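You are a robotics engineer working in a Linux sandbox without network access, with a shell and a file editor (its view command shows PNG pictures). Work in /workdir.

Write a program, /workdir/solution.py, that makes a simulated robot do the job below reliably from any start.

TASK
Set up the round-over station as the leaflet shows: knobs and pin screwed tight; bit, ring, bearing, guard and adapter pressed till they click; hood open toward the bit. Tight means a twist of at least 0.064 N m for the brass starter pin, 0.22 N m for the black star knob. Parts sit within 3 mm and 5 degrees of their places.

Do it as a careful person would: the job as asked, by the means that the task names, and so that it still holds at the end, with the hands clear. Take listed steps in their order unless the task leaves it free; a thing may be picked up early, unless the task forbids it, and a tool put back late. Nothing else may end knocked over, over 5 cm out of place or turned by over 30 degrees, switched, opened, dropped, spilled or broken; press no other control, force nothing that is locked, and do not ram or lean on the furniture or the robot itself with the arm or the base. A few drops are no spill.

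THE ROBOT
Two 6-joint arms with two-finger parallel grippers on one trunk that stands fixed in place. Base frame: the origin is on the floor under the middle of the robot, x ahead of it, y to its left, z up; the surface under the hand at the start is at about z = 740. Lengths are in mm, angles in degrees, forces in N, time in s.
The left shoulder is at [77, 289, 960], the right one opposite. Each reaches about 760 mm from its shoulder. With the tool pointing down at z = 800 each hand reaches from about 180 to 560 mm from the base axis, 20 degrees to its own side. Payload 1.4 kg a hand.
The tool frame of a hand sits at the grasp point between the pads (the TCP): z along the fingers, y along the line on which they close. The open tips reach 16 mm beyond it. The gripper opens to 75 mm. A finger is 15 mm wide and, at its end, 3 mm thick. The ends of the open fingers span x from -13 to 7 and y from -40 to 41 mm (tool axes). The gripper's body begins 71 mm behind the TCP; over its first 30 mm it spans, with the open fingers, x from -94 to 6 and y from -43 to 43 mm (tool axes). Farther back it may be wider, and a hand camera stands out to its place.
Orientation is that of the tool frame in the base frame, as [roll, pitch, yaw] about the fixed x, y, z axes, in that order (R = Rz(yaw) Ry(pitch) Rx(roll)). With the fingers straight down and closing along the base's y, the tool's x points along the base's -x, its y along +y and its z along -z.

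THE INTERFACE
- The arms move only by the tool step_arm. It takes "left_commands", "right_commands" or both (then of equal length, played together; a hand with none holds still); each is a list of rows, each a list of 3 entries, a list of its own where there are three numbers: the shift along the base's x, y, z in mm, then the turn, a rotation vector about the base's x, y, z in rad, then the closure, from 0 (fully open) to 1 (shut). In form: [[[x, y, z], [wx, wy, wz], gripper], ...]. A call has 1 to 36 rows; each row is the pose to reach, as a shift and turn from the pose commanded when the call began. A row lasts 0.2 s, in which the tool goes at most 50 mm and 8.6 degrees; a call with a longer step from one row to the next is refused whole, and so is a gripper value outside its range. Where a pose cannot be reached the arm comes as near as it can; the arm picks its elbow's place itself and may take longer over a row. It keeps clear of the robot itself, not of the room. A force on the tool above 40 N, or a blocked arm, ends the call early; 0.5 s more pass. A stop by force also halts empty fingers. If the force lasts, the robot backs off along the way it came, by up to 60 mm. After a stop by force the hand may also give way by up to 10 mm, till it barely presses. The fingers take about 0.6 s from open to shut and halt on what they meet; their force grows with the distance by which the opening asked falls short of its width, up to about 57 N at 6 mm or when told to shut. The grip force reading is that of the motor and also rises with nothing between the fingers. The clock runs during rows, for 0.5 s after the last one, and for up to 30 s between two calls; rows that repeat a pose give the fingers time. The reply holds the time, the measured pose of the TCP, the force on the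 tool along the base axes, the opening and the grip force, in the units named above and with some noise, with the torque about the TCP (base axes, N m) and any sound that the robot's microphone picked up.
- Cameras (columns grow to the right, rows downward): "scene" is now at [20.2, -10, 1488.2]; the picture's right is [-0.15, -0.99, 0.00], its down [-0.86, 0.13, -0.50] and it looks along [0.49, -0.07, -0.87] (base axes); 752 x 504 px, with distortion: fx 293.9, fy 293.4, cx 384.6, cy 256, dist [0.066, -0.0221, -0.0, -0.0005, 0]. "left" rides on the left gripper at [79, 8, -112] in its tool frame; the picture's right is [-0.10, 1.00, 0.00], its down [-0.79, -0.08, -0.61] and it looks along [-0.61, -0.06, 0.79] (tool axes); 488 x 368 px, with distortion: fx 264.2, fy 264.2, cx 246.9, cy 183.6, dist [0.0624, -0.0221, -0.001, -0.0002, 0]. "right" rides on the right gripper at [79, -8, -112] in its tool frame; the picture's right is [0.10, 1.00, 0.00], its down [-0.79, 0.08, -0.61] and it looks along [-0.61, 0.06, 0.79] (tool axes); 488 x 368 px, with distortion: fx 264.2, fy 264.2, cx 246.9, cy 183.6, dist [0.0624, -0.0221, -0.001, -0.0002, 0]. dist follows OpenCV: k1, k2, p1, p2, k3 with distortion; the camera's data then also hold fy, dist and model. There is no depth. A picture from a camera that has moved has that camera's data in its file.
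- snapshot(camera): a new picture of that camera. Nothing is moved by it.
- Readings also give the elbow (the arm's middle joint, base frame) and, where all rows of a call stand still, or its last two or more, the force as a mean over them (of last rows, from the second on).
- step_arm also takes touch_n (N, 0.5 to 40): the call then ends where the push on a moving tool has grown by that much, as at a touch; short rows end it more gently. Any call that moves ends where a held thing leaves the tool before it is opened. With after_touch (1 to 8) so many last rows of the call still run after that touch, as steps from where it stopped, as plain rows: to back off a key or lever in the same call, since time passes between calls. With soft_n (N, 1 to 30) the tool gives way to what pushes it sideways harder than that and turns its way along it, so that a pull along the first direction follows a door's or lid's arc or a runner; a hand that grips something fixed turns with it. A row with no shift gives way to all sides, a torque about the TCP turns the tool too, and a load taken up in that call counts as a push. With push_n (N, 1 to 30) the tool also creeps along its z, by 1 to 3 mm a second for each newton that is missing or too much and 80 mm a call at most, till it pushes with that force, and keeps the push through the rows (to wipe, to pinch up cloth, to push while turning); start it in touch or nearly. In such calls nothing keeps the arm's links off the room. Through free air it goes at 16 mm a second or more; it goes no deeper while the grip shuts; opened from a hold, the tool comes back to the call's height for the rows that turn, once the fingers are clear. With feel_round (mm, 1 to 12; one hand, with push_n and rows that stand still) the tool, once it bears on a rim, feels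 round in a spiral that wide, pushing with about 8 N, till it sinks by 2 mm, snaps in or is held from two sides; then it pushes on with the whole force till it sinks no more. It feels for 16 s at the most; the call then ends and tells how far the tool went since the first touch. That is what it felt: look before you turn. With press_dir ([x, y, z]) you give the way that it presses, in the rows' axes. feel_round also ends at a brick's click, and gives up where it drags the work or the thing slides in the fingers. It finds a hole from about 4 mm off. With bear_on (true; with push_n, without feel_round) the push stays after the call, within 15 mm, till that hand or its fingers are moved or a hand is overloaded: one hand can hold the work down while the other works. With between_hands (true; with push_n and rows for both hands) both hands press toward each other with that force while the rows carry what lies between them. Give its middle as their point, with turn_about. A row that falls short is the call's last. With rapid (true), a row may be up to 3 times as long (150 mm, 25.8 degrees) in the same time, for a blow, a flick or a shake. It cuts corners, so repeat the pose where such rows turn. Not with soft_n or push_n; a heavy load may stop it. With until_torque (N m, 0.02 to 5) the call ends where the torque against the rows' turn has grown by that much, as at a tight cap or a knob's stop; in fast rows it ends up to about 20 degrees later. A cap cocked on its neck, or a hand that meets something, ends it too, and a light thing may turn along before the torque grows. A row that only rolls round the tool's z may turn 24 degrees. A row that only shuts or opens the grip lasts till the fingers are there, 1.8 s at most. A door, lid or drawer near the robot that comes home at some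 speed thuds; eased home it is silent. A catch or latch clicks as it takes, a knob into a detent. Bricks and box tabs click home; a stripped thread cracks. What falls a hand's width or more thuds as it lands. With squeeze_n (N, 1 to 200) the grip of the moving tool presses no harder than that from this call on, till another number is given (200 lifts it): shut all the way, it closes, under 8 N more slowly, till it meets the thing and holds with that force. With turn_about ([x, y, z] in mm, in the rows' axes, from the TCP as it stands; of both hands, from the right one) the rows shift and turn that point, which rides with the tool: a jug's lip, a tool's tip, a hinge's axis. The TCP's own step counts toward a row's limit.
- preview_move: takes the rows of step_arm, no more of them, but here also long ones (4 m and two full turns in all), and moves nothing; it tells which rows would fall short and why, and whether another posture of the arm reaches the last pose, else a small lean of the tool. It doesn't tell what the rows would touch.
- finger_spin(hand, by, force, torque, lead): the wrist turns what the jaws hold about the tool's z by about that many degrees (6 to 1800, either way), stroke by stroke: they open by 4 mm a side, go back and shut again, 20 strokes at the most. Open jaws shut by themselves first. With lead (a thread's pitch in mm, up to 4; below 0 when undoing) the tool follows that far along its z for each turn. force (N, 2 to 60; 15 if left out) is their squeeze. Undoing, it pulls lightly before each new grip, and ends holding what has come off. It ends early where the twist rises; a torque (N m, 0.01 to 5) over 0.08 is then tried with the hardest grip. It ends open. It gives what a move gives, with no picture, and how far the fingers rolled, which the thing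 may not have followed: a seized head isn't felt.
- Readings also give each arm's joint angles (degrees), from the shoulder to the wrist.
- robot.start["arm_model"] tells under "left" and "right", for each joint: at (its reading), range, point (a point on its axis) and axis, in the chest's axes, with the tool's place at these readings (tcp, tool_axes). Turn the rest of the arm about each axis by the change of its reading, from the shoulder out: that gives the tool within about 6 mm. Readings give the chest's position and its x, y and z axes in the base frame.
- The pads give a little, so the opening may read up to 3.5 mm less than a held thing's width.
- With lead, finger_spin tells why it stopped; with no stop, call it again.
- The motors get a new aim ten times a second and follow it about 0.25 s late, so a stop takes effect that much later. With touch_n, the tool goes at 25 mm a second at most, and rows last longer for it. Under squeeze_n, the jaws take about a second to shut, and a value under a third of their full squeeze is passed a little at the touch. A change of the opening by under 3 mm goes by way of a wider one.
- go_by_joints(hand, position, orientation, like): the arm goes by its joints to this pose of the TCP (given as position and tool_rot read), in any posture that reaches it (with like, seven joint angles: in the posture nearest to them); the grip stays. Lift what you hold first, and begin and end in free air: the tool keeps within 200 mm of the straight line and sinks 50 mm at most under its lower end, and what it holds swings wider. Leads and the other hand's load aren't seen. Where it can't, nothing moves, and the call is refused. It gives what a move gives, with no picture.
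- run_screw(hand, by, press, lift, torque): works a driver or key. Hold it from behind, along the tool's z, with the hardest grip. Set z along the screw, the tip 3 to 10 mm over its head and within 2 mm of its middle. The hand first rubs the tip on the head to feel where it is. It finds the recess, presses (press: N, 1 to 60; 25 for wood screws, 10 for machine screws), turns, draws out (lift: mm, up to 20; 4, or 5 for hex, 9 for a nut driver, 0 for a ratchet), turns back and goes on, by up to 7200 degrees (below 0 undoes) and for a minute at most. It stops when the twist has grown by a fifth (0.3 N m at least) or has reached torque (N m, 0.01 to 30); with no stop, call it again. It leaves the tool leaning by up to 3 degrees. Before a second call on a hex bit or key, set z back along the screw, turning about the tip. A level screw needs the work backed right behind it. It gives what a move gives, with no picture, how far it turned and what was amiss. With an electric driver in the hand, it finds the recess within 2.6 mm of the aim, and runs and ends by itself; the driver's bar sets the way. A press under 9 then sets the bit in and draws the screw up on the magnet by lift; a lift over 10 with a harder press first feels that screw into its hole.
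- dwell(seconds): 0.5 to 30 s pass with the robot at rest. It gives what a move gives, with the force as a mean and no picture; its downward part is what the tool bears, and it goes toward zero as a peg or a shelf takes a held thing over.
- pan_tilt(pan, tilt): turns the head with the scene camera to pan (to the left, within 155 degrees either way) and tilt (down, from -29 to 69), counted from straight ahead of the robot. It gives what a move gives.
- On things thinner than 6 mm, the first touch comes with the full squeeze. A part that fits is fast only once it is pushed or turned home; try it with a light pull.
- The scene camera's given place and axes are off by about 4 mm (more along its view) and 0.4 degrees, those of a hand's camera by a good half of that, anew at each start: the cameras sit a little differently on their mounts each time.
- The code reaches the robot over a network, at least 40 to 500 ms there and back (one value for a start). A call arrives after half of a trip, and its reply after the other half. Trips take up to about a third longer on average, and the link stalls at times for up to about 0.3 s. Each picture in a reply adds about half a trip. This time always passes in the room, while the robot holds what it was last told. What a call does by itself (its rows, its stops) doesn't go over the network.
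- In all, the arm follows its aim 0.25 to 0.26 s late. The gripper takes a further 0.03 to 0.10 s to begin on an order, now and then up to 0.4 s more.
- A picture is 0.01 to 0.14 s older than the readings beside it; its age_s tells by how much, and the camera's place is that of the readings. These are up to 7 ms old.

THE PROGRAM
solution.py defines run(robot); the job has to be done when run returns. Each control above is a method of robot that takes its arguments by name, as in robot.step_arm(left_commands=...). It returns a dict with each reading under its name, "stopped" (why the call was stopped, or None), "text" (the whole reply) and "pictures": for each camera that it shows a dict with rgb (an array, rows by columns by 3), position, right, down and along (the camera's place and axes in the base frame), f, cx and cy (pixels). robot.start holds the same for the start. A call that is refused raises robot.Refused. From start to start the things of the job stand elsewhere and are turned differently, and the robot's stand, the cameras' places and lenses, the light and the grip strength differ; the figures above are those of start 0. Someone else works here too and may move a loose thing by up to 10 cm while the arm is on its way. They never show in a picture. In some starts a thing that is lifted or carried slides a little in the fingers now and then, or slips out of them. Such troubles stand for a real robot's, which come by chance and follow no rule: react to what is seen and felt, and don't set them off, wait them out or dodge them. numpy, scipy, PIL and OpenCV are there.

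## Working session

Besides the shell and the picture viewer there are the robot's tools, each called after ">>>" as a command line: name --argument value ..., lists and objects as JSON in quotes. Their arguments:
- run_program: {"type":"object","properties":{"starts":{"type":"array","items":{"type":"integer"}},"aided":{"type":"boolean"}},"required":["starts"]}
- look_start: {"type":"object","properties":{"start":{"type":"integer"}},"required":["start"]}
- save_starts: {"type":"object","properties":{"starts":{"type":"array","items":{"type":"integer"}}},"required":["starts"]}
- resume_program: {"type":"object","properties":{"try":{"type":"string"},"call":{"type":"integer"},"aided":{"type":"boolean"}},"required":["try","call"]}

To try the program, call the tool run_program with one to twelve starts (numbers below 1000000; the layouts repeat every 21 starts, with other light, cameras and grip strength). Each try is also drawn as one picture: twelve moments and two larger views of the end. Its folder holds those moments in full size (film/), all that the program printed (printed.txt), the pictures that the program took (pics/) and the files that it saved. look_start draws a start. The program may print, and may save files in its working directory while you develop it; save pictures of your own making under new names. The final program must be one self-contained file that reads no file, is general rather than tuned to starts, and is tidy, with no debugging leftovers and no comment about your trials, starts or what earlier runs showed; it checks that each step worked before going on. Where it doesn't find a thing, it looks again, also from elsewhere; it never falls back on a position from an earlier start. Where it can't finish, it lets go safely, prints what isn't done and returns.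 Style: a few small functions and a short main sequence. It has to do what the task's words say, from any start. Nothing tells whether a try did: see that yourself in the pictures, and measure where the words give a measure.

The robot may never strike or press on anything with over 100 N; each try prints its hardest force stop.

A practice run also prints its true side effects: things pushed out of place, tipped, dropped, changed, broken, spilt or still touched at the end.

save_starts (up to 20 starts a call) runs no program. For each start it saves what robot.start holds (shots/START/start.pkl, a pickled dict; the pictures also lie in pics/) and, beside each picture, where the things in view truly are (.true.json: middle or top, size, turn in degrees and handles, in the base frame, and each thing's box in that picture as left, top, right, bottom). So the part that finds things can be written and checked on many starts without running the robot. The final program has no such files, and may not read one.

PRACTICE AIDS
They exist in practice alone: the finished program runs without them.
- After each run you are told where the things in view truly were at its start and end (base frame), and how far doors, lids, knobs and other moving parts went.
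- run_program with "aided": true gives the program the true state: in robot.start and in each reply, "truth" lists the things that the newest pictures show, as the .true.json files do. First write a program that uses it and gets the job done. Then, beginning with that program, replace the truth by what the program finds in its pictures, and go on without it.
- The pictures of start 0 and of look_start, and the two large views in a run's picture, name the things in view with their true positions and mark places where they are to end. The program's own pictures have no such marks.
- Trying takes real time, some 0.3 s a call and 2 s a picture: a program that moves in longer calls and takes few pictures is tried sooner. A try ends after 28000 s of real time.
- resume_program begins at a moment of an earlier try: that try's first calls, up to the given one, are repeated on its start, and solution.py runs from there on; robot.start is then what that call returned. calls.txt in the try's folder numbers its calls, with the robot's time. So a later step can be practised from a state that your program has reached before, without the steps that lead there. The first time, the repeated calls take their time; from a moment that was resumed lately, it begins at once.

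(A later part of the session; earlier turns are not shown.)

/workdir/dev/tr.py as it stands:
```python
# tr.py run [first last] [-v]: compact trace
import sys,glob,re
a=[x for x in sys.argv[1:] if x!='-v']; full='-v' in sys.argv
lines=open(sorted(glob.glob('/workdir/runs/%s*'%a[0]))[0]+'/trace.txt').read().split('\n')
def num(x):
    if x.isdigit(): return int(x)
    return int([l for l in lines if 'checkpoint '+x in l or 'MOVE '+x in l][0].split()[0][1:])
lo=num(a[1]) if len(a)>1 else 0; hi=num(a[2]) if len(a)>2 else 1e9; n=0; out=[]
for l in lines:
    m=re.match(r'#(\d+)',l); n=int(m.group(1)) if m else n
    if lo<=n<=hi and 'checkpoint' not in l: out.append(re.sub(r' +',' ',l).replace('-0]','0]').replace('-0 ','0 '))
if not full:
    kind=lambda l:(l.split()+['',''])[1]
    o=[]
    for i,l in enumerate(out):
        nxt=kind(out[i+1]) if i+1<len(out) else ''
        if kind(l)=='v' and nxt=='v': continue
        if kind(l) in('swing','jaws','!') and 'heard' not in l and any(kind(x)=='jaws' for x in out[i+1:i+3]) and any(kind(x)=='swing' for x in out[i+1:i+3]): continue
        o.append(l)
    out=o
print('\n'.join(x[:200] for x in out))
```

>>> run_program --starts '[108,109,111,113,114,115,116,119,120,122,123,124]' --aided true

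```text
start 108: the program ran to its end; ended at 954 s after 309 calls; force stops 0; side effects: none; picture: runs/023_start108/film.png
truly, at the start (base frame, mm): aluminium fence middle [543.0, -368.0, 769.0], turned 2.0 degrees; grey dust hood middle [363.0, -249.0, 767.0], turned -65.0 degrees; yellow featherboard middle [614.0, 259.0, 786.0], turned -110.0 degrees; yellow featherboard middle [585.0, 182.0, 786.0], turned -110.0 degrees; yellow round-over bit middle [438.0, 331.0, 769.0], turned -110.0 degrees; red insert ring middle [546.0, 283.0, 769.0], turned -110.0 degrees; guide bearing middle [405.0, 241.0, 767.0], turned -110.0 degrees; brass starter pin middle [422.0, 286.0, 769.0], turned -110.0 degrees; orange bit guard middle [520.0, 207.0, 777.0], turned -110.0 degrees; blue hose adapter middle [626.0, -182.0, 762.0], turned -63.0 degrees; black star knob middle [486.0, 305.0, 786.0], turned -110.0 degrees; black star knob middle [459.0, 230.0, 786.0], turned -110.0 degrees; red slat middle [513.0, 440.0, 760.0], turned 0.0 degrees; cream slat middle [513.0, 473.0, 760.0], turned 0.0 degrees; brown slat middle [513.0, 407.0, 760.0], turned 0.0 degrees; brown slat middle [513.0, 506.0, 760.0], turned 0.0 degrees
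truly, at the end (base frame, mm): aluminium fence middle [317.0, -396.0, 782.0], turned 0.0 degrees; grey dust hood middle [366.0, -237.0, 767.0], turned -67.0 degrees; yellow featherboard middle [614.0, 259.0, 786.0], turned -110.0 degrees; yellow featherboard middle [585.0, 182.0, 786.0], turned -110.0 degrees; yellow round-over bit middle [440.0, -30.0, 771.0], turned -124.0 degrees; red insert ring middle [440.0, -30.0, 776.0], turned -138.0 degrees; guide bearing middle [440.0, -30.0, 791.0], turned -103.0 degrees; brass starter pin middle [390.0, -95.0, 791.0], turned -173.0 degrees; orange bit guard middle [520.0, 207.0, 777.0], turned -110.0 degrees; blue hose adapter middle [626.0, -182.0, 762.0], turned -63.0 degrees; black star knob middle [486.0, 305.0, 786.0], turned -110.0 degrees; black star knob middle [459.0, 230.0, 786.0], turned -110.0 degrees; red slat middle [513.0, 440.0, 760.0], turned 0.0 degrees; brown slat middle [513.0, 407.0, 760.0], turned 0.0 degrees; cream slat middle [513.0, 473.0, 760.0], turned 0.0 degrees; brown slat middle [513.0, 506.0, 760.0], turned 0.0 degrees
Trouble: the right hand stopped on its way: out of reach.
Trouble: the right hand stopped on its way: out of reach.
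Trouble: no grip brings the fence to its place.
Trouble: no grip brings the fence to its place.
Trouble: no grip brings the fence to its place.
Stopped: the fence could not be mounted. Not done: fence, left knob, right knob, hood, adapter, right featherboard, left featherboard, guard.

start 109: the program ran to its end; ended at 1679 s after 643 calls; force stops 0; side effects: none; picture: runs/023_start109/film.png
truly, at the start (base frame, mm): aluminium fence middle [522.0, -370.0, 769.0], turned 0.0 degrees; grey dust hood middle [327.0, -206.0, 767.0], turned -77.0 degrees; yellow featherboard middle [626.0, 277.0, 786.0], turned -87.0 degrees; yellow featherboard middle [630.0, 195.0, 786.0], turned -87.0 degrees; yellow round-over bit middle [437.0, 276.0, 769.0], turned -87.0 degrees; red insert ring middle [555.0, 273.0, 769.0], turned -87.0 degrees; guide bearing middle [441.0, 180.0, 767.0], turned -87.0 degrees; brass starter pin middle [439.0, 228.0, 769.0], turned -87.0 degrees; orange bit guard middle [560.0, 193.0, 777.0], turned -87.0 degrees; blue hose adapter middle [527.0, -276.0, 762.0], turned -72.0 degrees; black star knob middle [491.0, 270.0, 786.0], turned -87.0 degrees; black star knob middle [495.0, 190.0, 786.0], turned -87.0 degrees; red slat middle [513.0, 440.0, 760.0], turned 0.0 degrees; brown slat middle [513.0, 407.0, 760.0], turned 0.0 degrees; cream slat middle [513.0, 473.0, 760.0], turned 0.0 degrees; brown slat middle [513.0, 506.0, 760.0], turned 0.0 degrees
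truly, at the end (base frame, mm): aluminium fence middle [493.0, -30.0, 809.0], turned -90.0 degrees; grey dust hood middle [497.0, -30.0, 807.0], turned -90.0 degrees; yellow featherboard middle [455.0, 62.0, 830.0], turned -89.0 degrees; yellow featherboard middle [455.0, -122.0, 830.0], turned -90.0 degrees; yellow round-over bit middle [440.0, -30.0, 771.0], turned -125.0 degrees; red insert ring middle [440.0, -30.0, 776.0], turned -126.0 degrees; guide bearing middle [440.0, -30.0, 791.0], turned -103.0 degrees; brass starter pin middle [390.0, -95.0, 791.0], turned -126.0 degrees; orange bit guard middle [437.0, -30.0, 829.0], turned -90.0 degrees; blue hose adapter middle [497.0, -30.0, 839.0], turned -35.0 degrees; black star knob middle [508.0, 70.0, 814.0], turned -120.0 degrees; black star knob middle [508.0, -130.0, 814.0], turned -132.0 degrees; red slat middle [513.0, 440.0, 760.0], turned 0.0 degrees; cream slat middle [513.0, 473.0, 760.0], turned 0.0 degrees; brown slat middle [513.0, 407.0, 760.0], turned 0.0 degrees; brown slat middle [513.0, 506.0, 760.0], turned 0.0 degrees
The station is set up.

start 111: the program ran to its end; ended at 2049 s after 832 calls; force stops 1, the hardest at 40 N; side effects: none; picture: runs/023_start111/film.png
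truly, at the start (base frame, mm): aluminium fence middle [490.0, -395.0, 769.0], turned -3.0 degrees; grey dust hood middle [372.0, -245.0, 767.0], turned -92.0 degrees; yellow featherboard middle [634.0, 223.0, 786.0], turned -96.0 degrees; yellow featherboard middle [626.0, 141.0, 786.0], turned -96.0 degrees; yellow round-over bit middle [447.0, 249.0, 769.0], turned -96.0 degrees; red insert ring middle [563.0, 229.0, 769.0], turned -96.0 degrees; guide bearing middle [437.0, 154.0, 767.0], turned -96.0 degrees; brass starter pin middle [442.0, 201.0, 769.0], turned -96.0 degrees; orange bit guard middle [556.0, 149.0, 777.0], turned -96.0 degrees; blue hose adapter middle [515.0, -254.0, 762.0], turned -69.0 degrees; black star knob middle [500.0, 236.0, 786.0], turned -96.0 degrees; black star knob middle [491.0, 156.0, 786.0], turned -96.0 degrees; cream slat middle [563.0, 423.0, 760.0], turned 0.0 degrees; brown slat middle [563.0, 456.0, 760.0], turned 0.0 degrees; red slat middle [563.0, 390.0, 760.0], turned 0.0 degrees; red slat middle [563.0, 489.0, 760.0], turned 0.0 degrees
truly, at the end (base frame, mm): aluminium fence middle [542.0, -80.0, 809.0], turned -90.0 degrees; grey dust hood middle [547.0, -80.0, 807.0], turned -90.0 degrees; yellow featherboard middle [504.0, 12.0, 830.0], turned -90.0 degrees; yellow featherboard middle [505.0, -172.0, 830.0], turned -90.0 degrees; yellow round-over bit middle [490.0, -80.0, 771.0], turned -125.0 degrees; red insert ring middle [490.0, -80.0, 776.0], turned -127.0 degrees; guide bearing middle [490.0, -80.0, 791.0], turned -151.0 degrees; brass starter pin middle [440.0, -145.0, 791.0], turned -122.0 degrees; orange bit guard middle [486.0, -80.0, 829.0], turned -90.0 degrees; blue hose adapter middle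 [546.0, -80.0, 839.0], turned -141.0 degrees; black star knob middle [558.0, 20.0, 814.0], turned -131.0 degrees; black star knob middle [558.0, -180.0, 814.0], turned -156.0 degrees; brown slat middle [563.0, 456.0, 760.0], turned 0.0 degrees; cream slat middle [563.0, 423.0, 760.0], turned 0.0 degrees; red slat middle [563.0, 489.0, 760.0], turned 0.0 degrees; red slat middle [563.0, 390.0, 760.0], turned 0.0 degrees
Trouble: the right hand is blocked.
The station is set up.

start 113: the program ran to its end; ended at 2333 s after 840 calls; force stops 0; side effects: none; picture: runs/023_start113/film.png
truly, at the start (base frame, mm): aluminium fence middle [440.0, -359.0, 769.0], turned -4.0 degrees; grey dust hood middle [334.0, -231.0, 767.0], turned -82.0 degrees; yellow featherboard middle [495.0, 251.0, 786.0], turned -88.0 degrees; yellow featherboard middle [497.0, 169.0, 786.0], turned -88.0 degrees; yellow round-over bit middle [305.0, 252.0, 769.0], turned -88.0 degrees; red insert ring middle [424.0, 248.0, 769.0], turned -88.0 degrees; guide bearing middle [308.0, 156.0, 767.0], turned -88.0 degrees; brass starter pin middle [307.0, 204.0, 769.0], turned -88.0 degrees; orange bit guard middle [427.0, 168.0, 777.0], turned -88.0 degrees; blue hose adapter middle [486.0, -213.0, 762.0], turned -90.0 degrees; black star knob middle [360.0, 246.0, 786.0], turned -88.0 degrees; black star knob middle [362.0, 166.0, 786.0], turned -88.0 degrees; red slat middle [513.0, 440.0, 760.0], turned 0.0 degrees; brown slat middle [513.0, 407.0, 760.0], turned 0.0 degrees; cream slat middle [513.0, 473.0, 760.0], turned 0.0 degrees; brown slat middle [513.0, 506.0, 760.0], turned 0.0 degrees
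truly, at the end (base frame, mm): aluminium fence middle [493.0, -30.0, 809.0], turned -90.0 degrees; grey dust hood middle [497.0, -31.0, 807.0], turned -90.0 degrees; yellow featherboard middle [454.0, 61.0, 830.0], turned -89.0 degrees; yellow featherboard middle [455.0, -123.0, 830.0], turned -89.0 degrees; yellow round-over bit middle [440.0, -30.0, 771.0], turned -30.0 degrees; red insert ring middle [440.0, -30.0, 776.0], turned -130.0 degrees; guide bearing middle [440.0, -30.0, 791.0], turned -102.0 degrees; brass starter pin middle [390.0, -95.0, 791.0], turned -160.0 degrees; orange bit guard middle [437.0, -31.0, 829.0], turned -90.0 degrees; blue hose adapter middle [497.0, -31.0, 839.0], turned -56.0 degrees; black star knob middle [508.0, 70.0, 814.0], turned -118.0 degrees; black star knob middle [508.0, -130.0, 814.0], turned -157.0 degrees; red slat middle [513.0, 440.0, 760.0], turned 0.0 degrees; cream slat middle [513.0, 473.0, 760.0], turned 0.0 degrees; brown slat middle [513.0, 407.0, 760.0], turned 0.0 degrees; brown slat middle [513.0, 506.0, 760.0], turned 0.0 degrees
Trouble: the pin does not come free.
Trouble: the fence does not come free.
Trouble: the right hand stopped on its way: out of reach.
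Trouble: the adapter is not where it should be.
The station is set up.

start 114: the program ran to its end; ended at 1719 s after 654 calls; force stops 0; side effects: none; picture: runs/023_start114/film.png
truly, at the start (base frame, mm): aluminium fence middle [502.0, -358.0, 769.0], turned 2.0 degrees; grey dust hood middle [340.0, -217.0, 767.0], turned -111.0 degrees; yellow featherboard middle [526.0, 248.0, 786.0], turned -93.0 degrees; yellow featherboard middle [522.0, 166.0, 786.0], turned -93.0 degrees; yellow round-over bit middle [338.0, 267.0, 769.0], turned -93.0 degrees; red insert ring middle [455.0, 252.0, 769.0], turned -93.0 degrees; guide bearing middle [332.0, 171.0, 767.0], turned -93.0 degrees; brass starter pin middle [335.0, 219.0, 769.0], turned -93.0 degrees; orange bit guard middle [452.0, 172.0, 777.0], turned -93.0 degrees; blue hose adapter middle [520.0, -243.0, 762.0], turned -92.0 degrees; black star knob middle [391.0, 255.0, 786.0], turned -93.0 degrees; black star knob middle [386.0, 176.0, 786.0], turned -93.0 degrees; red slat middle [513.0, 440.0, 760.0], turned 0.0 degrees; brown slat middle [513.0, 407.0, 760.0], turned 0.0 degrees; cream slat middle [513.0, 473.0, 760.0], turned 0.0 degrees; brown slat middle [513.0, 506.0, 760.0], turned 0.0 degrees
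truly, at the end (base frame, mm): aluminium fence middle [493.0, -30.0, 809.0], turned -90.0 degrees; grey dust hood middle [497.0, -29.0, 807.0], turned -90.0 degrees; yellow featherboard middle [455.0, 62.0, 830.0], turned -90.0 degrees; yellow featherboard middle [455.0, -122.0, 830.0], turned -90.0 degrees; yellow round-over bit middle [440.0, -30.0, 771.0], turned -126.0 degrees; red insert ring middle [440.0, -30.0, 776.0], turned -124.0 degrees; guide bearing middle [440.0, -30.0, 791.0], turned -104.0 degrees; brass starter pin middle [390.0, -95.0, 791.0], turned -113.0 degrees; orange bit guard middle [437.0, -30.0, 829.0], turned -90.0 degrees; blue hose adapter middle [497.0, -30.0, 839.0], turned -68.0 degrees; black star knob middle [508.0, 70.0, 814.0], turned -119.0 degrees; black star knob middle [508.0, -130.0, 814.0], turned -156.0 degrees; red slat middle [513.0, 440.0, 760.0], turned 0.0 degrees; brown slat middle [513.0, 407.0, 760.0], turned 0.0 degrees; cream slat middle [513.0, 473.0, 760.0], turned 0.0 degrees; brown slat middle [513.0, 506.0, 760.0], turned 0.0 degrees
The station is set up.

start 115: the program ran to its end; ended at 593 s after 249 calls; force stops 0; side effects: none; picture: runs/023_start115/film.png
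truly, at the start (base frame, mm): aluminium fence middle [469.0, -353.0, 769.0], turned -4.0 degrees; grey dust hood middle [325.0, -217.0, 767.0], turned -82.0 degrees; yellow featherboard middle [585.0, 295.0, 786.0], turned -84.0 degrees; yellow featherboard middle [594.0, 213.0, 786.0], turned -84.0 degrees; yellow round-over bit middle [396.0, 283.0, 769.0], turned -84.0 degrees; red insert ring middle [514.0, 287.0, 769.0], turned -84.0 degrees; guide bearing middle [406.0, 187.0, 767.0], turned -84.0 degrees; brass starter pin middle [401.0, 235.0, 769.0], turned -84.0 degrees; orange bit guard middle [524.0, 207.0, 777.0], turned -84.0 degrees; blue hose adapter middle [542.0, -208.0, 762.0], turned -107.0 degrees; black star knob middle [451.0, 280.0, 786.0], turned -84.0 degrees; black star knob middle [459.0, 201.0, 786.0], turned -84.0 degrees; red slat middle [513.0, 440.0, 760.0], turned 0.0 degrees; cream slat middle [513.0, 473.0, 760.0], turned 0.0 degrees; brown slat middle [513.0, 407.0, 760.0], turned 0.0 degrees; brown slat middle [513.0, 506.0, 760.0], turned 0.0 degrees
truly, at the end (base frame, mm): aluminium fence middle [469.0, -353.0, 769.0], turned -4.0 degrees; grey dust hood middle [325.0, -217.0, 767.0], turned -82.0 degrees; yellow featherboard middle [585.0, 295.0, 786.0], turned -84.0 degrees; yellow featherboard middle [594.0, 213.0, 786.0], turned -84.0 degrees; yellow round-over bit middle [440.0, -30.0, 771.0], turned -127.0 degrees; red insert ring middle [440.0, -30.0, 776.0], turned -126.0 degrees; guide bearing middle [440.0, -30.0, 792.0], turned -103.0 degrees; brass starter pin middle [323.0, 225.0, 747.0], turned 158.0 degrees; orange bit guard middle [524.0, 207.0, 777.0], turned -84.0 degrees; blue hose adapter middle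 [542.0, -208.0, 762.0], turned -107.0 degrees; black star knob middle [451.0, 280.0, 786.0], turned -84.0 degrees; black star knob middle [461.0, 192.0, 787.0], turned -88.0 degrees; red slat middle [513.0, 440.0, 760.0], turned 0.0 degrees; cream slat middle [513.0, 473.0, 760.0], turned 0.0 degrees; brown slat middle [513.0, 407.0, 760.0], turned 0.0 degrees; brown slat middle [513.0, 506.0, 760.0], turned 0.0 degrees
Trouble: the left hand is blocked.
Trouble: the pin is not where it should be.
Trouble: the fingers met something beside the pin.
Trouble: the fingers missed the pin.
Trouble: the fingers met something beside the pin.
Trouble: the fingers met something beside the pin.
Trouble: the fingers met something beside the pin.
Trouble: the fingers met something beside the pin.
Trouble: the fingers met something beside the pin.
Trouble: the fingers met something beside the pin.
Trouble: the fingers met something beside the pin.
Trouble: the fingers met something beside the pin.
Stopped: the pin could not be mounted. Not done: pin, fence, left knob, right knob, hood, adapter, right featherboard, left featherboard, guard.

start 116: the program ran to its end; ended at 1792 s after 683 calls; force stops 0; side effects: none; picture: runs/023_start116/film.png
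truly, at the start (base frame, mm): aluminium fence middle [459.0, -352.0, 769.0], turned -5.0 degrees; grey dust hood middle [304.0, -208.0, 767.0], turned -70.0 degrees; yellow featherboard middle [525.0, 276.0, 786.0], turned -102.0 degrees; yellow featherboard middle [507.0, 196.0, 786.0], turned -102.0 degrees; yellow round-over bit middle [341.0, 324.0, 769.0], turned -102.0 degrees; red insert ring middle [455.0, 290.0, 769.0], turned -102.0 degrees; guide bearing middle [321.0, 230.0, 767.0], turned -102.0 degrees; brass starter pin middle [331.0, 277.0, 769.0], turned -102.0 degrees; orange bit guard middle [439.0, 212.0, 777.0], turned -102.0 degrees; blue hose adapter middle [541.0, -230.0, 762.0], turned -69.0 degrees; black star knob middle [392.0, 304.0, 786.0], turned -102.0 degrees; black star knob middle [375.0, 226.0, 786.0], turned -102.0 degrees; drilled bit holder middle [425.0, 256.0, 763.0], turned -102.0 degrees; leaflet middle [710.0, -71.0, 873.0], turned -90.0 degrees
truly, at the end (base frame, mm): aluminium fence middle [493.0, -30.0, 809.0], turned -90.0 degrees; grey dust hood middle [497.0, -30.0, 807.0], turned -90.0 degrees; yellow featherboard middle [455.0, 62.0, 830.0], turned -90.0 degrees; yellow featherboard middle [455.0, -122.0, 830.0], turned -90.0 degrees; yellow round-over bit middle [440.0, -30.0, 771.0], turned -124.0 degrees; red insert ring middle [440.0, -30.0, 776.0], turned -138.0 degrees; guide bearing middle [440.0, -30.0, 791.0], turned -103.0 degrees; brass starter pin middle [390.0, -95.0, 791.0], turned -113.0 degrees; orange bit guard middle [437.0, -30.0, 829.0], turned -90.0 degrees; blue hose adapter middle [497.0, -30.0, 839.0], turned -45.0 degrees; black star knob middle [508.0, 70.0, 814.0], turned -120.0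 degrees; black star knob middle [508.0, -130.0, 814.0], turned -156.0 degrees; red slat middle [513.0, 440.0, 760.0], turned 0.0 degrees; cream slat middle [513.0, 473.0, 760.0], turned 0.0 degrees; brown slat middle [513.0, 407.0, 760.0], turned 0.0 degrees; brown slat middle [513.0, 506.0, 760.0], turned 0.0 degrees
Trouble: the guard does not sit fast in its place.
The station is set up.

start 119: the program ran to its end; ended at 4019 s after 1528 calls; force stops 0; side effects: none; picture: runs/023_start119/film.png
truly, at the start (base frame, mm): aluminium fence middle [491.0, -344.0, 769.0], turned -2.0 degrees; grey dust hood middle [392.0, -221.0, 767.0], turned -122.0 degrees; yellow featherboard middle [628.0, 291.0, 786.0], turned -90.0 degrees; yellow featherboard middle [628.0, 209.0, 786.0], turned -90.0 degrees; yellow round-over bit middle [438.0, 298.0, 769.0], turned -90.0 degrees; red insert ring middle [556.0, 290.0, 769.0], turned -90.0 degrees; guide bearing middle [438.0, 202.0, 767.0], turned -90.0 degrees; brass starter pin middle [438.0, 250.0, 769.0], turned -90.0 degrees; orange bit guard middle [558.0, 210.0, 777.0], turned -90.0 degrees; blue hose adapter middle [502.0, -243.0, 762.0], turned -80.0 degrees; black star knob middle [492.0, 290.0, 786.0], turned -90.0 degrees; black star knob middle [492.0, 210.0, 786.0], turned -90.0 degrees; red slat middle [513.0, 440.0, 760.0], turned 0.0 degrees; brown slat middle [513.0, 407.0, 760.0], turned 0.0 degrees; cream slat middle [513.0, 473.0, 760.0], turned 0.0 degrees; brown slat middle [513.0, 506.0, 760.0], turned 0.0 degrees
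truly, at the end (base frame, mm): aluminium fence middle [493.0, -30.0, 809.0], turned -90.0 degrees; grey dust hood middle [497.0, -30.0, 807.0], turned 91.0 degrees; yellow featherboard middle [455.0, 62.0, 830.0], turned -90.0 degrees; yellow featherboard middle [455.0, -122.0, 830.0], turned -89.0 degrees; yellow round-over bit middle [440.0, -30.0, 771.0], turned -126.0 degrees; red insert ring middle [440.0, -30.0, 776.0], turned -126.0 degrees; guide bearing middle [440.0, -30.0, 791.0], turned -103.0 degrees; brass starter pin middle [390.0, -95.0, 791.0], turned 54.0 degrees; orange bit guard middle [437.0, -30.0, 829.0], turned -90.0 degrees; blue hose adapter middle [497.0, -30.0, 839.0], turned -55.0 degrees; black star knob middle [508.0, 70.0, 814.0], turned -119.0 degrees; black star knob middle [508.0, -130.0, 814.0], turned -134.0 degrees; red slat middle [513.0, 440.0, 760.0], turned 0.0 degrees; cream slat middle [513.0, 473.0, 760.0], turned 0.0 degrees; brown slat middle [513.0, 407.0, 760.0], turned 0.0 degrees; brown slat middle [513.0, 506.0, 760.0], turned 0.0 degrees
Trouble: the pin slipped out of the fingers.
Trouble: the hood does not go in.
Trouble: the right featherboard does not go in.
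Trouble: the left featherboard does not go in.
The station is set up.

start 120: the program ran to its end; ended at 1699 s after 658 calls; force stops 0; side effects: none; picture: runs/023_start120/film.png
truly, at the start (base frame, mm): aluminium fence middle [526.0, -481.0, 769.0], turned 1.0 degrees; grey dust hood middle [312.0, -231.0, 767.0], turned -93.0 degrees; yellow featherboard middle [596.0, 186.0, 786.0], turned -85.0 degrees; yellow featherboard middle [603.0, 104.0, 786.0], turned -85.0 degrees; yellow round-over bit middle [407.0, 177.0, 769.0], turned -85.0 degrees; red insert ring middle [525.0, 179.0, 769.0], turned -85.0 degrees; guide bearing middle [415.0, 81.0, 767.0], turned -85.0 degrees; brass starter pin middle [411.0, 129.0, 769.0], turned -85.0 degrees; orange bit guard middle [533.0, 99.0, 777.0], turned -85.0 degrees; blue hose adapter middle [562.0, -346.0, 762.0], turned -58.0 degrees; black star knob middle [461.0, 174.0, 786.0], turned -85.0 degrees; black star knob middle [468.0, 94.0, 786.0], turned -85.0 degrees; brown slat middle [513.0, 406.0, 760.0], turned 0.0 degrees; cream slat middle [513.0, 373.0, 760.0], turned 0.0 degrees; red slat middle [513.0, 439.0, 760.0], turned 0.0 degrees; red slat middle [513.0, 340.0, 760.0], turned 0.0 degrees
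truly, at the end (base frame, mm): aluminium fence middle [492.0, -130.0, 809.0], turned -90.0 degrees; grey dust hood middle [496.0, -130.0, 807.0], turned -90.0 degrees; yellow featherboard middle [454.0, -38.0, 830.0], turned -90.0 degrees; yellow featherboard middle [454.0, -222.0, 830.0], turned -90.0 degrees; yellow round-over bit middle [440.0, -130.0, 771.0], turned -101.0 degrees; red insert ring middle [440.0, -130.0, 776.0], turned -114.0 degrees; guide bearing middle [440.0, -130.0, 791.0], turned -80.0 degrees; brass starter pin middle [390.0, -195.0, 791.0], turned -114.0 degrees; orange bit guard middle [436.0, -130.0, 829.0], turned -90.0 degrees; blue hose adapter middle [496.0, -130.0, 839.0], turned -35.0 degrees; black star knob middle [508.0, -30.0, 814.0], turned -132.0 degrees; black star knob middle [508.0, -230.0, 814.0], turned -145.0 degrees; red slat middle [513.0, 439.0, 760.0], turned 0.0 degrees; cream slat middle [513.0, 472.0, 760.0], turned 0.0 degrees; brown slat middle [513.0, 406.0, 760.0], turned 0.0 degrees; cream slat middle [513.0, 373.0, 760.0], turned 0.0 degrees
The station is set up.

start 122: the program ran to its end; ended at 2947 s after 1116 calls; force stops 0; side effects: none; picture: runs/023_start122/film.png
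truly, at the start (base frame, mm): aluminium fence middle [594.0, -415.0, 769.0], turned -3.0 degrees; grey dust hood middle [374.0, -218.0, 767.0], turned -115.0 degrees; yellow featherboard middle [587.0, 242.0, 786.0], turned -76.0 degrees; yellow featherboard middle [607.0, 163.0, 786.0], turned -76.0 degrees; yellow round-over bit middle [402.0, 202.0, 769.0], turned -76.0 degrees; red insert ring middle [518.0, 223.0, 769.0], turned -76.0 degrees; guide bearing middle [425.0, 109.0, 767.0], turned -76.0 degrees; brass starter pin middle [414.0, 155.0, 769.0], turned -76.0 degrees; orange bit guard middle [539.0, 146.0, 777.0], turned -76.0 degrees; blue hose adapter middle [521.0, -305.0, 762.0], turned -93.0 degrees; black star knob middle [456.0, 208.0, 786.0], turned -76.0 degrees; black star knob middle [476.0, 130.0, 786.0], turned -76.0 degrees; cream slat middle [563.0, 423.0, 760.0], turned 0.0 degrees; red slat middle [563.0, 390.0, 760.0], turned 0.0 degrees; brown slat middle [563.0, 456.0, 760.0], turned 0.0 degrees; brown slat middle [563.0, 357.0, 760.0], turned 0.0 degrees
truly, at the end (base frame, mm): aluminium fence middle [543.0, -80.0, 809.0], turned -90.0 degrees; grey dust hood middle [547.0, -80.0, 807.0], turned -90.0 degrees; yellow featherboard middle [505.0, 12.0, 830.0], turned -90.0 degrees; yellow featherboard middle [504.0, -172.0, 830.0], turned -90.0 degrees; yellow round-over bit middle [490.0, -80.0, 771.0], turned -101.0 degrees; red insert ring middle [490.0, -80.0, 776.0], turned -102.0 degrees; guide bearing middle [490.0, -80.0, 791.0], turned -103.0 degrees; brass starter pin middle [440.0, -145.0, 791.0], turned -106.0 degrees; orange bit guard middle [487.0, -80.0, 829.0], turned -90.0 degrees; blue hose adapter middle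 [546.0, -80.0, 839.0], turned -70.0 degrees; black star knob middle [558.0, 20.0, 814.0], turned -107.0 degrees; black star knob middle [558.0, -180.0, 814.0], turned -133.0 degrees; brown slat middle [563.0, 456.0, 760.0], turned 0.0 degrees; cream slat middle [563.0, 423.0, 760.0], turned 0.0 degrees; red slat middle [563.0, 489.0, 760.0], turned 0.0 degrees; red slat middle [563.0, 390.0, 760.0], turned 0.0 degrees
Trouble: the fence does not go in.
Trouble: the right knob does not go in.
Trouble: the right hand is blocked.
The station is set up.

start 123: the program ran to its end; ended at 2975 s after 1037 calls; force stops 0; side effects: none; picture: runs/023_start123/film.png
truly, at the start (base frame, mm): aluminium fence middle [459.0, -357.0, 769.0], turned -9.0 degrees; grey dust hood middle [321.0, -216.0, 767.0], turned -61.0 degrees; yellow featherboard middle [597.0, 259.0, 786.0], turned -91.0 degrees; yellow featherboard middle [594.0, 177.0, 786.0], turned -91.0 degrees; yellow round-over bit middle [407.0, 271.0, 769.0], turned -91.0 degrees; red insert ring middle [525.0, 260.0, 769.0], turned -91.0 degrees; guide bearing middle [405.0, 175.0, 767.0], turned -91.0 degrees; brass starter pin middle [406.0, 223.0, 769.0], turned -91.0 degrees; orange bit guard middle [525.0, 180.0, 777.0], turned -91.0 degrees; blue hose adapter middle [544.0, -226.0, 762.0], turned -85.0 degrees; black star knob middle [461.0, 261.0, 786.0], turned -91.0 degrees; black star knob middle [459.0, 181.0, 786.0], turned -91.0 degrees; red slat middle [513.0, 440.0, 760.0], turned 0.0 degrees; brown slat middle [513.0, 407.0, 760.0], turned 0.0 degrees; cream slat middle [513.0, 473.0, 760.0], turned 0.0 degrees; brown slat middle [513.0, 506.0, 760.0], turned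 0.0 degrees
truly, at the end (base frame, mm): aluminium fence middle [492.0, -30.0, 809.0], turned -90.0 degrees; grey dust hood middle [496.0, -30.0, 807.0], turned -90.0 degrees; yellow featherboard middle [454.0, 62.0, 830.0], turned -91.0 degrees; yellow featherboard middle [454.0, -122.0, 830.0], turned -90.0 degrees; yellow round-over bit middle [440.0, -30.0, 771.0], turned 25.0 degrees; red insert ring middle [440.0, -30.0, 776.0], turned -124.0 degrees; guide bearing middle [440.0, -30.0, 791.0], turned -143.0 degrees; brass starter pin middle [390.0, -95.0, 791.0], turned -31.0 degrees; orange bit guard middle [436.0, -30.0, 829.0], turned -90.0 degrees; blue hose adapter middle [496.0, -30.0, 839.0], turned -61.0 degrees; black star knob middle [508.0, 70.0, 814.0], turned -119.0 degrees; black star knob middle [508.0, -130.0, 814.0], turned -143.0 degrees; red slat middle [513.0, 440.0, 760.0], turned 0.0 degrees; cream slat middle [513.0, 473.0, 760.0], turned 0.0 degrees; brown slat middle [513.0, 407.0, 760.0], turned 0.0 degrees; brown slat middle [513.0, 506.0, 760.0], turned 0.0 degrees
Trouble: the bit slipped out of the fingers.
Trouble: the pin slipped out of the fingers.
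The station is set up.

start 124: the program ran to its end; ended at 2054 s after 772 calls; force stops 0; side effects: none; picture: runs/023_start124/film.png
truly, at the start (base frame, mm): aluminium fence middle [497.0, -361.0, 769.0], turned -7.0 degrees; grey dust hood middle [314.0, -195.0, 767.0], turned -54.0 degrees; yellow featherboard middle [526.0, 247.0, 786.0], turned -92.0 degrees; yellow featherboard middle [522.0, 166.0, 786.0], turned -92.0 degrees; yellow round-over bit middle [336.0, 262.0, 769.0], turned -92.0 degrees; red insert ring middle [454.0, 249.0, 769.0], turned -92.0 degrees; guide bearing middle [332.0, 166.0, 767.0], turned -92.0 degrees; brass starter pin middle [334.0, 214.0, 769.0], turned -92.0 degrees; orange bit guard middle [452.0, 169.0, 777.0], turned -92.0 degrees; blue hose adapter middle [473.0, -251.0, 762.0], turned -107.0 degrees; black star knob middle [390.0, 252.0, 786.0], turned -92.0 degrees; black star knob middle [387.0, 172.0, 786.0], turned -92.0 degrees; drilled bit holder middle [430.0, 210.0, 763.0], turned -92.0 degrees; leaflet middle [706.0, -65.0, 873.0], turned -90.0 degrees
truly, at the end (base frame, mm): aluminium fence middle [493.0, -30.0, 809.0], turned -90.0 degrees; grey dust hood middle [497.0, -30.0, 807.0], turned -90.0 degrees; yellow featherboard middle [455.0, 62.0, 830.0], turned -90.0 degrees; yellow featherboard middle [455.0, -122.0, 830.0], turned -90.0 degrees; yellow round-over bit middle [440.0, -30.0, 771.0], turned -124.0 degrees; red insert ring middle [440.0, -30.0, 776.0], turned -126.0 degrees; guide bearing middle [440.0, -30.0, 791.0], turned -103.0 degrees; brass starter pin middle [390.0, -95.0, 791.0], turned -102.0 degrees; orange bit guard middle [437.0, -30.0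, 829.0], turned -90.0 degrees; blue hose adapter middle [497.0, -30.0, 839.0], turned -71.0 degrees; black star knob middle [508.0, 70.0, 814.0], turned -120.0 degrees; black star knob middle [508.0, -130.0, 814.0], turned -157.0 degrees; red slat middle [513.0, 440.0, 760.0], turned 0.0 degrees; cream slat middle [513.0, 473.0, 760.0], turned 0.0 degrees; brown slat middle [513.0, 407.0, 760.0], turned 0.0 degrees; brown slat middle [513.0, 506.0, 760.0], turned 0.0 degrees
Trouble: the guard does not sit fast in its place.
The station is set up.
```

```bash
cd /workdir/dev; python3 tr.py 023_start108 fence 309 | cut -c1-220 | head -70
```

```text
#230 look plate 0.88 pin 0.95 (384.1 -88.7 780.2 y-105.9 t0.3) <390 -95 791 y-83 t0>
#230 MOVE fence right (534.6 -392.7 785.9 y2.4 t10.0) > table False (327.7 -382.7 785.9 y2.4 t10.0)
#234 look plate nan fence 0.89 (540.3 -343.9 740.0 y92.6 t0.0) <543 -368 769 y92 t0>
#237 v [-0.5 0.3 20.9|0.0 0.4 -0.1] [0 0 1]
#238 look plate nan fence 0.90 (540.0 -343.9 740.0 y92.4 t0.0) <543 -368 769 y92 t0>
#240 v [0.2 0.4 -0.7|0.1 -0.0 0.0] [-2 0 0]
#241 jaws 17.9 [-4 1 1]
#243 look plate nan fence 0.83 (539.6 -342.9 771.1 y92.4 t1.0) <542 -367 798 y92 t1>
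#243 insert
#245 look plate 1.00 fence 0.86 (328.3 -327.2 777.8 y92.9 t0.6) <334 -347 807 y93 t0>
#248 v [-0.3 0.8 8.2|0.1 -0.1 0.2] [0 0 -4]
#249 look plate 1.00 fence 0.88 (329.5 -332.2 748.6 y92.7 t0.2) <335 -352 778 y93 t1>
#253 v [-0.1 1.0 -0.5|0.3 -0.0 0.2] [0 -2 11]
#254 look plate nan fence 0.80 (329.9 -332.1 739.5 y92.7 t0.3) <336 -353 769 y93 t0>
#254 let_go
#256 jaws 28.1 [-1 0 0]
#256 leave
#258 look plate 0.97 fence 0.91 (330.1 -333.2 740.6 y92.6 t0.4) <336 -353 769 y93 t0>
#258 MOVE fence right (360.2 -381.6 786.1 y2.7 t14.8) > plate True (453.5 -51.5 825.5 y-89.7 t15.0)
#260 look plate 0.94 fence 0.93 (329.9 -333.0 740.9 y92.8 t0.2) <336 -353 769 y93 t0>
#261 v [0.2 1.3 24.0|0.5 0.1 0.1] [0 0 1]
#262 look plate nan fence 0.87 (330.0 -333.0 740.9 y92.9 t0.2) <336 -353 769 y93 t0>
#265 v [-0.1 0.2 -0.1|-0.2 0.1 -0.1] [0 0 0]
#266 jaws 17.9 [0 1 2]
#268 look plate 1.00 fence 0.91 (340.4 -336.1 768.1 y92.9 t2.1) <345 -355 795 y93 t2>
#268 insert
#269 ! right hand o row 14 (row 14: joint 4 at its end (1 is at the shoulder); short by 4.0 mm and 0.0 degrees)
#269 PRINT Trouble: the right hand stopped on its way: out of reach.
#269 withdraw
#269 put_down
#270 ! right hand o row 1 (row 1: joint 4 at its end (1 is at the shoulder); short by 6.0 mm and 0.0 degrees)
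#274 v [-1.6 0.7 -7.2|0.2 0.2 -0.2] [14 -2 7]
#275 ! heard thud
#275 jaws 33.9 [3 -1 2]
#276 ! right hand o row 3 (row 3: joint 4 at its end (1 is at the shoulder); short by 5.0 mm and 0.0 degrees)
#276 locate
#278 look plate 0.94 holder nan
#278 search fence True (315.9 -318.2 740.0 y90.2 t0.0) <321 -339 769 y90 t0> 138/0.98/0.40/315,-318,y90,t0 15/0.56/0.40/257,-317,y89,t0 0/0.26/0.00/493,-23,y-3,t0
#280 look plate nan holder nan
#280 search fence True (315.6 -319.7 740.0 y90.7 t0.0) <321 -339 769 y90 t0> 101/0.94/0.40/315,-319,y90,t0 63/0.77/0.39/310,-323,y91,t3 3/0.51/0.39/314,-322,y86,t25
#280 MOVE fence right (344.3 -368.8 785.8 y0.7 t15.0) > plate True (453.0 -52.6 825.5 y-89.7 t15.0)
#282 look plate 1.00 fence 0.92 (316.1 -319.3 740.1 y90.6 t0.0) <321 -339 769 y90 t0>
#284 v [-1.0 0.1 21.0|0.3 0.2 0.1] [-1 0 1]
#285 look plate nan fence 0.88 (316.3 -319.2 740.1 y90.6 t0.0) <321 -339 769 y90 t0>
#287 v [0.5 0.2 -0.2|0.2 -0.0 0.1] [0 0 1]
#288 jaws 18.1 [1 0 2]
#290 look plate 1.00 fence 0.92 (327.6 -321.7 769.2 y90.2 t2.4) <331 -340 797 y90 t2>
#290 insert
#291 ! right hand o row 14 (row 14: joint 4 at its end (1 is at the shoulder); short by 17.0 mm and 0.0 degrees)
#291 PRINT Trouble: the right hand stopped on its way: out of reach.
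#291 withdraw
#291 put_down
#292 ! right hand o row 1 (row 1: joint 4 at its end (1 is at the shoulder); short by 6.0 mm and 0.0 degrees)
#294 v [-2.9 1.9 -1.3|-0.3 0.3 0.1] [15 -2 11]
#295 ! heard thud
#295 jaws 34.0 [3 0 2]
#296 ! right hand o row 2 (row 2: joint 4 at its end (1 is at the shoulder); short by 5.0 mm and 0.0 degrees)
#296 locate
#298 look plate 0.94 holder nan
#298 search fence True (312.3 -361.3 798.6 y-76.2 t90.8) <317 -396 782 y90 t90> 106/0.98/0.37/313,-361,y-62,t90 52/0.78/0.35/273,-361,y-116,t90 51/0.74/0.35/337,-361,y-23,t90
#300 look plate nan holder nan
#300 search fence True (313.3 -362.5 798.7 y-84.7 t90.6) <317 -396 782 y90 t90> 88/0.89/0.37/312,-362,y-102,t90 26/0.63/0.37/305,-366,y-104,t94 5/0.52/0.37/323,-365,y-5,t92
#300 PRINT Trouble: no grip brings the fence to its place.
#300 locate
#302 look plate 0.92 holder nan
#302 search fence True (313.1 -361.4 798.5 y-81.9 t90.4) <317 -396 782 y90 t90> 94/0.95/0.37/313,-361,y-81,t90 35/0.66/0.33/370,-361,y-131,t90 27/0.60/0.40/322,-410,y-89,t0
#304 look plate 0.97 holder nan
#304 search fence True (313.3 -361.2 798.5 y-63.9 t90.7) <317 -396 782 y90 t90> 99/0.94/0.37/313,-361,y-63,t90 71/0.87/0.37/306,-362,y-52,t93 47/0.69/0.36/335,-360,y-1,t90
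#304 PRINT Trouble: no grip brings the fence to its place.
#304 locate
```

```bash
cd /workdir/dev; python3 tr.py 023_start115 pin 175 -v | cut -c1-220 | head -90
```

```text
#88 look plate 0.72 bearing 0.79 (433.1 -26.6 787.6 y-11.9 t0.3) <440 -30 792 y-13 t0>
#88 MOVE pin left (388.5 239.4 787.8 y-17.7 t10.0) > plate True (379.8 -88.6 809.7 y-47.7 t10.0)
#90 look plate 0.81 holder 0.82 pin 0.85 (392.1 238.2 758.0 y6.3 t0.1) <401 234 769 y6 t0>
#91 v [-0.1 -0.0 50.3|0.0 -0.1 0.3] [0 0 0]
#92 v [1.5 -0.2 23.3|-0.1 -0.1 -0.1] [0 0 1]
#93 look plate 0.79 holder 0.81 pin 0.82 (392.0 238.2 758.0 y6.3 t0.1) <401 234 769 y6 t0>
#94 v [0.9 0.2 6.0|-0.3 -0.2 -0.1] [0 0 1]
#95 v [0.9 -0.4 -0.6|-0.1 -0.1 -0.2] [-1 0 1]
#96 jaws 12.4 [-2 1 1]
#98 look plate 0.82 pin 0.56 (393.6 237.2 795.3 y6.3 t0.5) <402 234 806 y6 t0>
#98 insert
#101 look plate 0.69 pin 0.58 (378.5 -88.7 816.7 y-24.0 t1.2) <386 -91 828 y-24 t2>
#102 v [-0.6 0.4 37.7|-0.0 0.1 -0.4] [0 0 -1]
#103 v [1.4 -0.2 19.1|-0.2 -0.3 0.2] [2 -2 0]
#104 look plate 0.68 pin 0.71 (384.9 -93.6 797.6 y-23.5 t8.5) <391 -95 811 y-24 t1>
#105 ! left hand ou row 8 (row 8: the arm can't take that pose from this posture; short by 3.0 mm and 1.0 degrees)
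#105 v [3.3 -2.8 18.8|-4.2 -4.4 0.1] [0 1 0]
#105 PRINT Trouble: the left hand is blocked.
#105 withdraw
#105 insert
#108 look plate 0.78 holder 0.77 pin 0.57 (390.0 239.8 802.4 y6.8 t0.7) <400 236 815 y6 t9>
#109 v [-1.2 0.5 21.9|0.2 0.1 0.4] [0 0 0]
#110 look plate 0.83 holder 0.74 pin 0.55 (390.6 239.6 779.9 y6.8 t0.3) <400 236 792 y6 t9>
#111 v [-0.8 1.0 18.8|-0.0 0.2 0.4] [-1 0 0]
#112 v [-0.7 1.0 16.8|-0.0 0.3 0.4] [-2 1 0]
#113 v [0.7 -0.2 16.2|-0.2 -0.0 -0.1] [0 0 0]
#114 v [0.0 -0.4 15.0|-0.1 0.0 -0.1] [0 0 0]
#115 v [-0.3 0.1 11.6|-0.1 0.1 -0.1] [-1 0 0]
#116 v [-0.2 -0.0 8.8|-0.1 0.2 -0.1] [-1 0 0]
#117 v [0.5 0.3 6.2|-0.1 0.1 -0.1] [0 0 1]
#118 v [0.4 -0.1 5.4|-0.1 0.1 -0.2] [-1 0 7]
#119 look plate 0.80 holder 0.71 pin 0.76 (391.5 238.8 765.2 y6.4 t6.7) <402 235 777 y6 t9>
#120 jaws 29.4 [0 0 0]
#121 MOVE pin left (390.6 233.9 795.6 y39.8 t22.2) > plate True (378.4 -87.3 810.1 y-47.6 t25.0)
#123 look plate 0.95 holder 0.81 pin 0.00 (391.4 238.7 765.2 y6.4 t6.7) <416 223 765 y-36 t90>
#123 PRINT Trouble: the pin is not where it should be.
#123 withdraw
#124 jaws 39.8 [-1 0 0]
#125 locate
#128 search holder True (488.6 240.8 740.0 y5.9 t0.0) 418/0.93/0.55/488,240,y5,t0 40/0.55/0.44/474,247,y5,t0 36/0.56/0.31/466,229,y-32,t0
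#130 look plate 0.81 holder 0.84
#130 search pin True (396.6 230.8 764.7 y-118.0 t89.1) <416 223 765 y-36 t90> 33/0.88/0.51/396,230,y37,t87 31/0.86/0.52/397,230,y-125,t87 31/0.86/0.52/396,229,y58,t90
#132 look plate 0.77 holder 0.83
#132 search pin True (396.6 230.9 764.7 y-130.5 t90.7) <416 223 765 y-36 t90> 36/0.87/0.60/395,230,y61,t101 36/0.87/0.62/396,230,y44,t87 35/0.86/0.61/396,230,y-123,t92
#132 MOVE pin left (413.8 218.8 776.8 y-35.1 t5.7) > table False (307.2 218.1 759.1 y-112.2 t5.0)
#134 look plate 0.88 pin 0.57 (396.9 231.0 764.7 y-132.0 t90.9) <416 223 765 y-36 t90>
#135 v [-4.3 5.6 27.1|1.6 0.9 -0.1] [-1 2 6]
#136 v [-3.3 5.7 26.8|1.8 0.7 -0.1] [0 3 8]
#137 look plate 0.82 pin 0.61 (396.9 231.0 764.7 y-133.5 t91.1) <416 223 765 y-36 t90>
#137 PRINT Trouble: the fingers met something beside the pin.
#137 withdraw
#138 jaws 40.3 [0 0 2]
#139 locate
#141 look plate 0.74 holder 0.84
#141 search pin True (395.6 231.0 764.7 y-125.0 t90.4) <416 223 765 y-36 t90> 37/0.91/0.54/395,230,y67,t98 36/0.92/0.52/393,231,y-124,t96 35/0.89/0.53/395,231,y-124,t90
#143 look plate 0.72 holder 0.80
#143 search pin True (394.4 230.2 764.7 y-126.2 t91.3) <416 223 765 y-36 t90> 28/0.81/0.53/394,229,y76,t98 28/0.80/0.56/394,230,y-126,t91 27/0.81/0.52/389,227,y-122,t104
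#143 MOVE pin left (413.2 220.5 776.6 y-27.3 t6.3) > table False (307.2 218.1 759.1 y-112.2 t5.0)
#145 look plate 0.82 pin 0.74 (396.8 231.2 764.9 y-119.4 t89.1) <416 223 765 y-36 t90>
#146 v [-4.2 5.3 25.5|1.4 1.9 1.3] [-1 2 4]
#147 v [-3.8 6.0 24.1|1.6 0.7 0.1] [0 3 5]
#148 v [4.7 -6.5 22.2|-1.7 -0.9 -0.2] [-1 2 4]
#149 look plate 0.75 pin 0.58 (396.9 231.3 764.4 y-107.2 t87.5) <416 222 765 y-36 t90>
#150 v [-1.1 -3.5 17.1|-1.2 0.2 -0.4] [2 0 -1]
#151 v [1.9 -0.2 7.7|-0.0 -0.3 -0.3] [-1 0 1]
#152 v [0.3 0.3 1.2|0.2 -0.1 -0.3] [-2 0 2]
#153 v [0.5 0.5 0.9|0.2 -0.1 -0.3] [-2 1 4]
#154 v [0.5 -0.1 0.9|0.1 -0.2 -0.4] [0 0 5]
#155 v [0.6 -0.4 0.5|0.1 -0.2 0.1] [-1 1 6]
#156 jaws 29.5 [-1 1 7]
#156 PRINT Trouble: the fingers missed the pin.
#156 withdraw
#157 jaws 39.6 [0 0 0]
#158 locate
#160 look plate 0.77 holder 0.76
#160 search pin True (395.5 230.7 765.8 y57.7 t92.1) <416 222 765 y-36 t90> 39/0.92/0.56/396,230,y-119,t87 39/0.93/0.54/395,230,y57,t92 39/0.93/0.54/396,230,y59,t94
#162 look plate 0.78 holder 0.69
#162 search pin True (394.6 229.2 765.3 y-118.0 t91.9) <416 222 765 y-36 t90> 24/0.75/0.57/394,229,y-117,t91 23/0.75/0.56/393,228,y92,t95 21/0.73/0.55/392,228,y-123,t101
#162 MOVE pin left (408.4 221.9 776.4 y-27.7 t13.1) > table False (309.4 223.4 758.4 y-112.2 t15.0)
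#164 look plate 0.80 pin 0.72 (395.2 231.7 765.3 y-126.6 t87.1) <416 222 765 y-36 t90>
#165 v [-0.6 -0.2 21.4|0.8 2.3 4.2] [0 0 0]
#166 look plate 0.86 pin 0.65 (395.6 231.6 764.9 y-126.5 t87.3) <416 222 765 y-36 t90>
#167 v [-0.5 0.9 5.7|0.3 0.8 1.8] [0 0 1]
#168 v [-0.6 -0.0 -0.3|-0.1 0.8 0.2] [-1 0 1]
#169 jaws 12.3 [0 0 1]
#171 look plate 0.80 pin 0.47 (396.6 230.7 800.4 y-126.9 t87.2) <416 222 800 y-36 t89>
#171 insert
#173 look plate 0.86 pin 0.67 (312.6 241.3 774.7 y158.7 t94.9) <320 230 774 y-115 t93>
#174 v [1.0 -0.7 27.9|0.3 -0.6 0.1] [-1 0 0]
#175 v [-1.5 1.3 9.8|0.1 0.6 0.1] [0 0 0]
```

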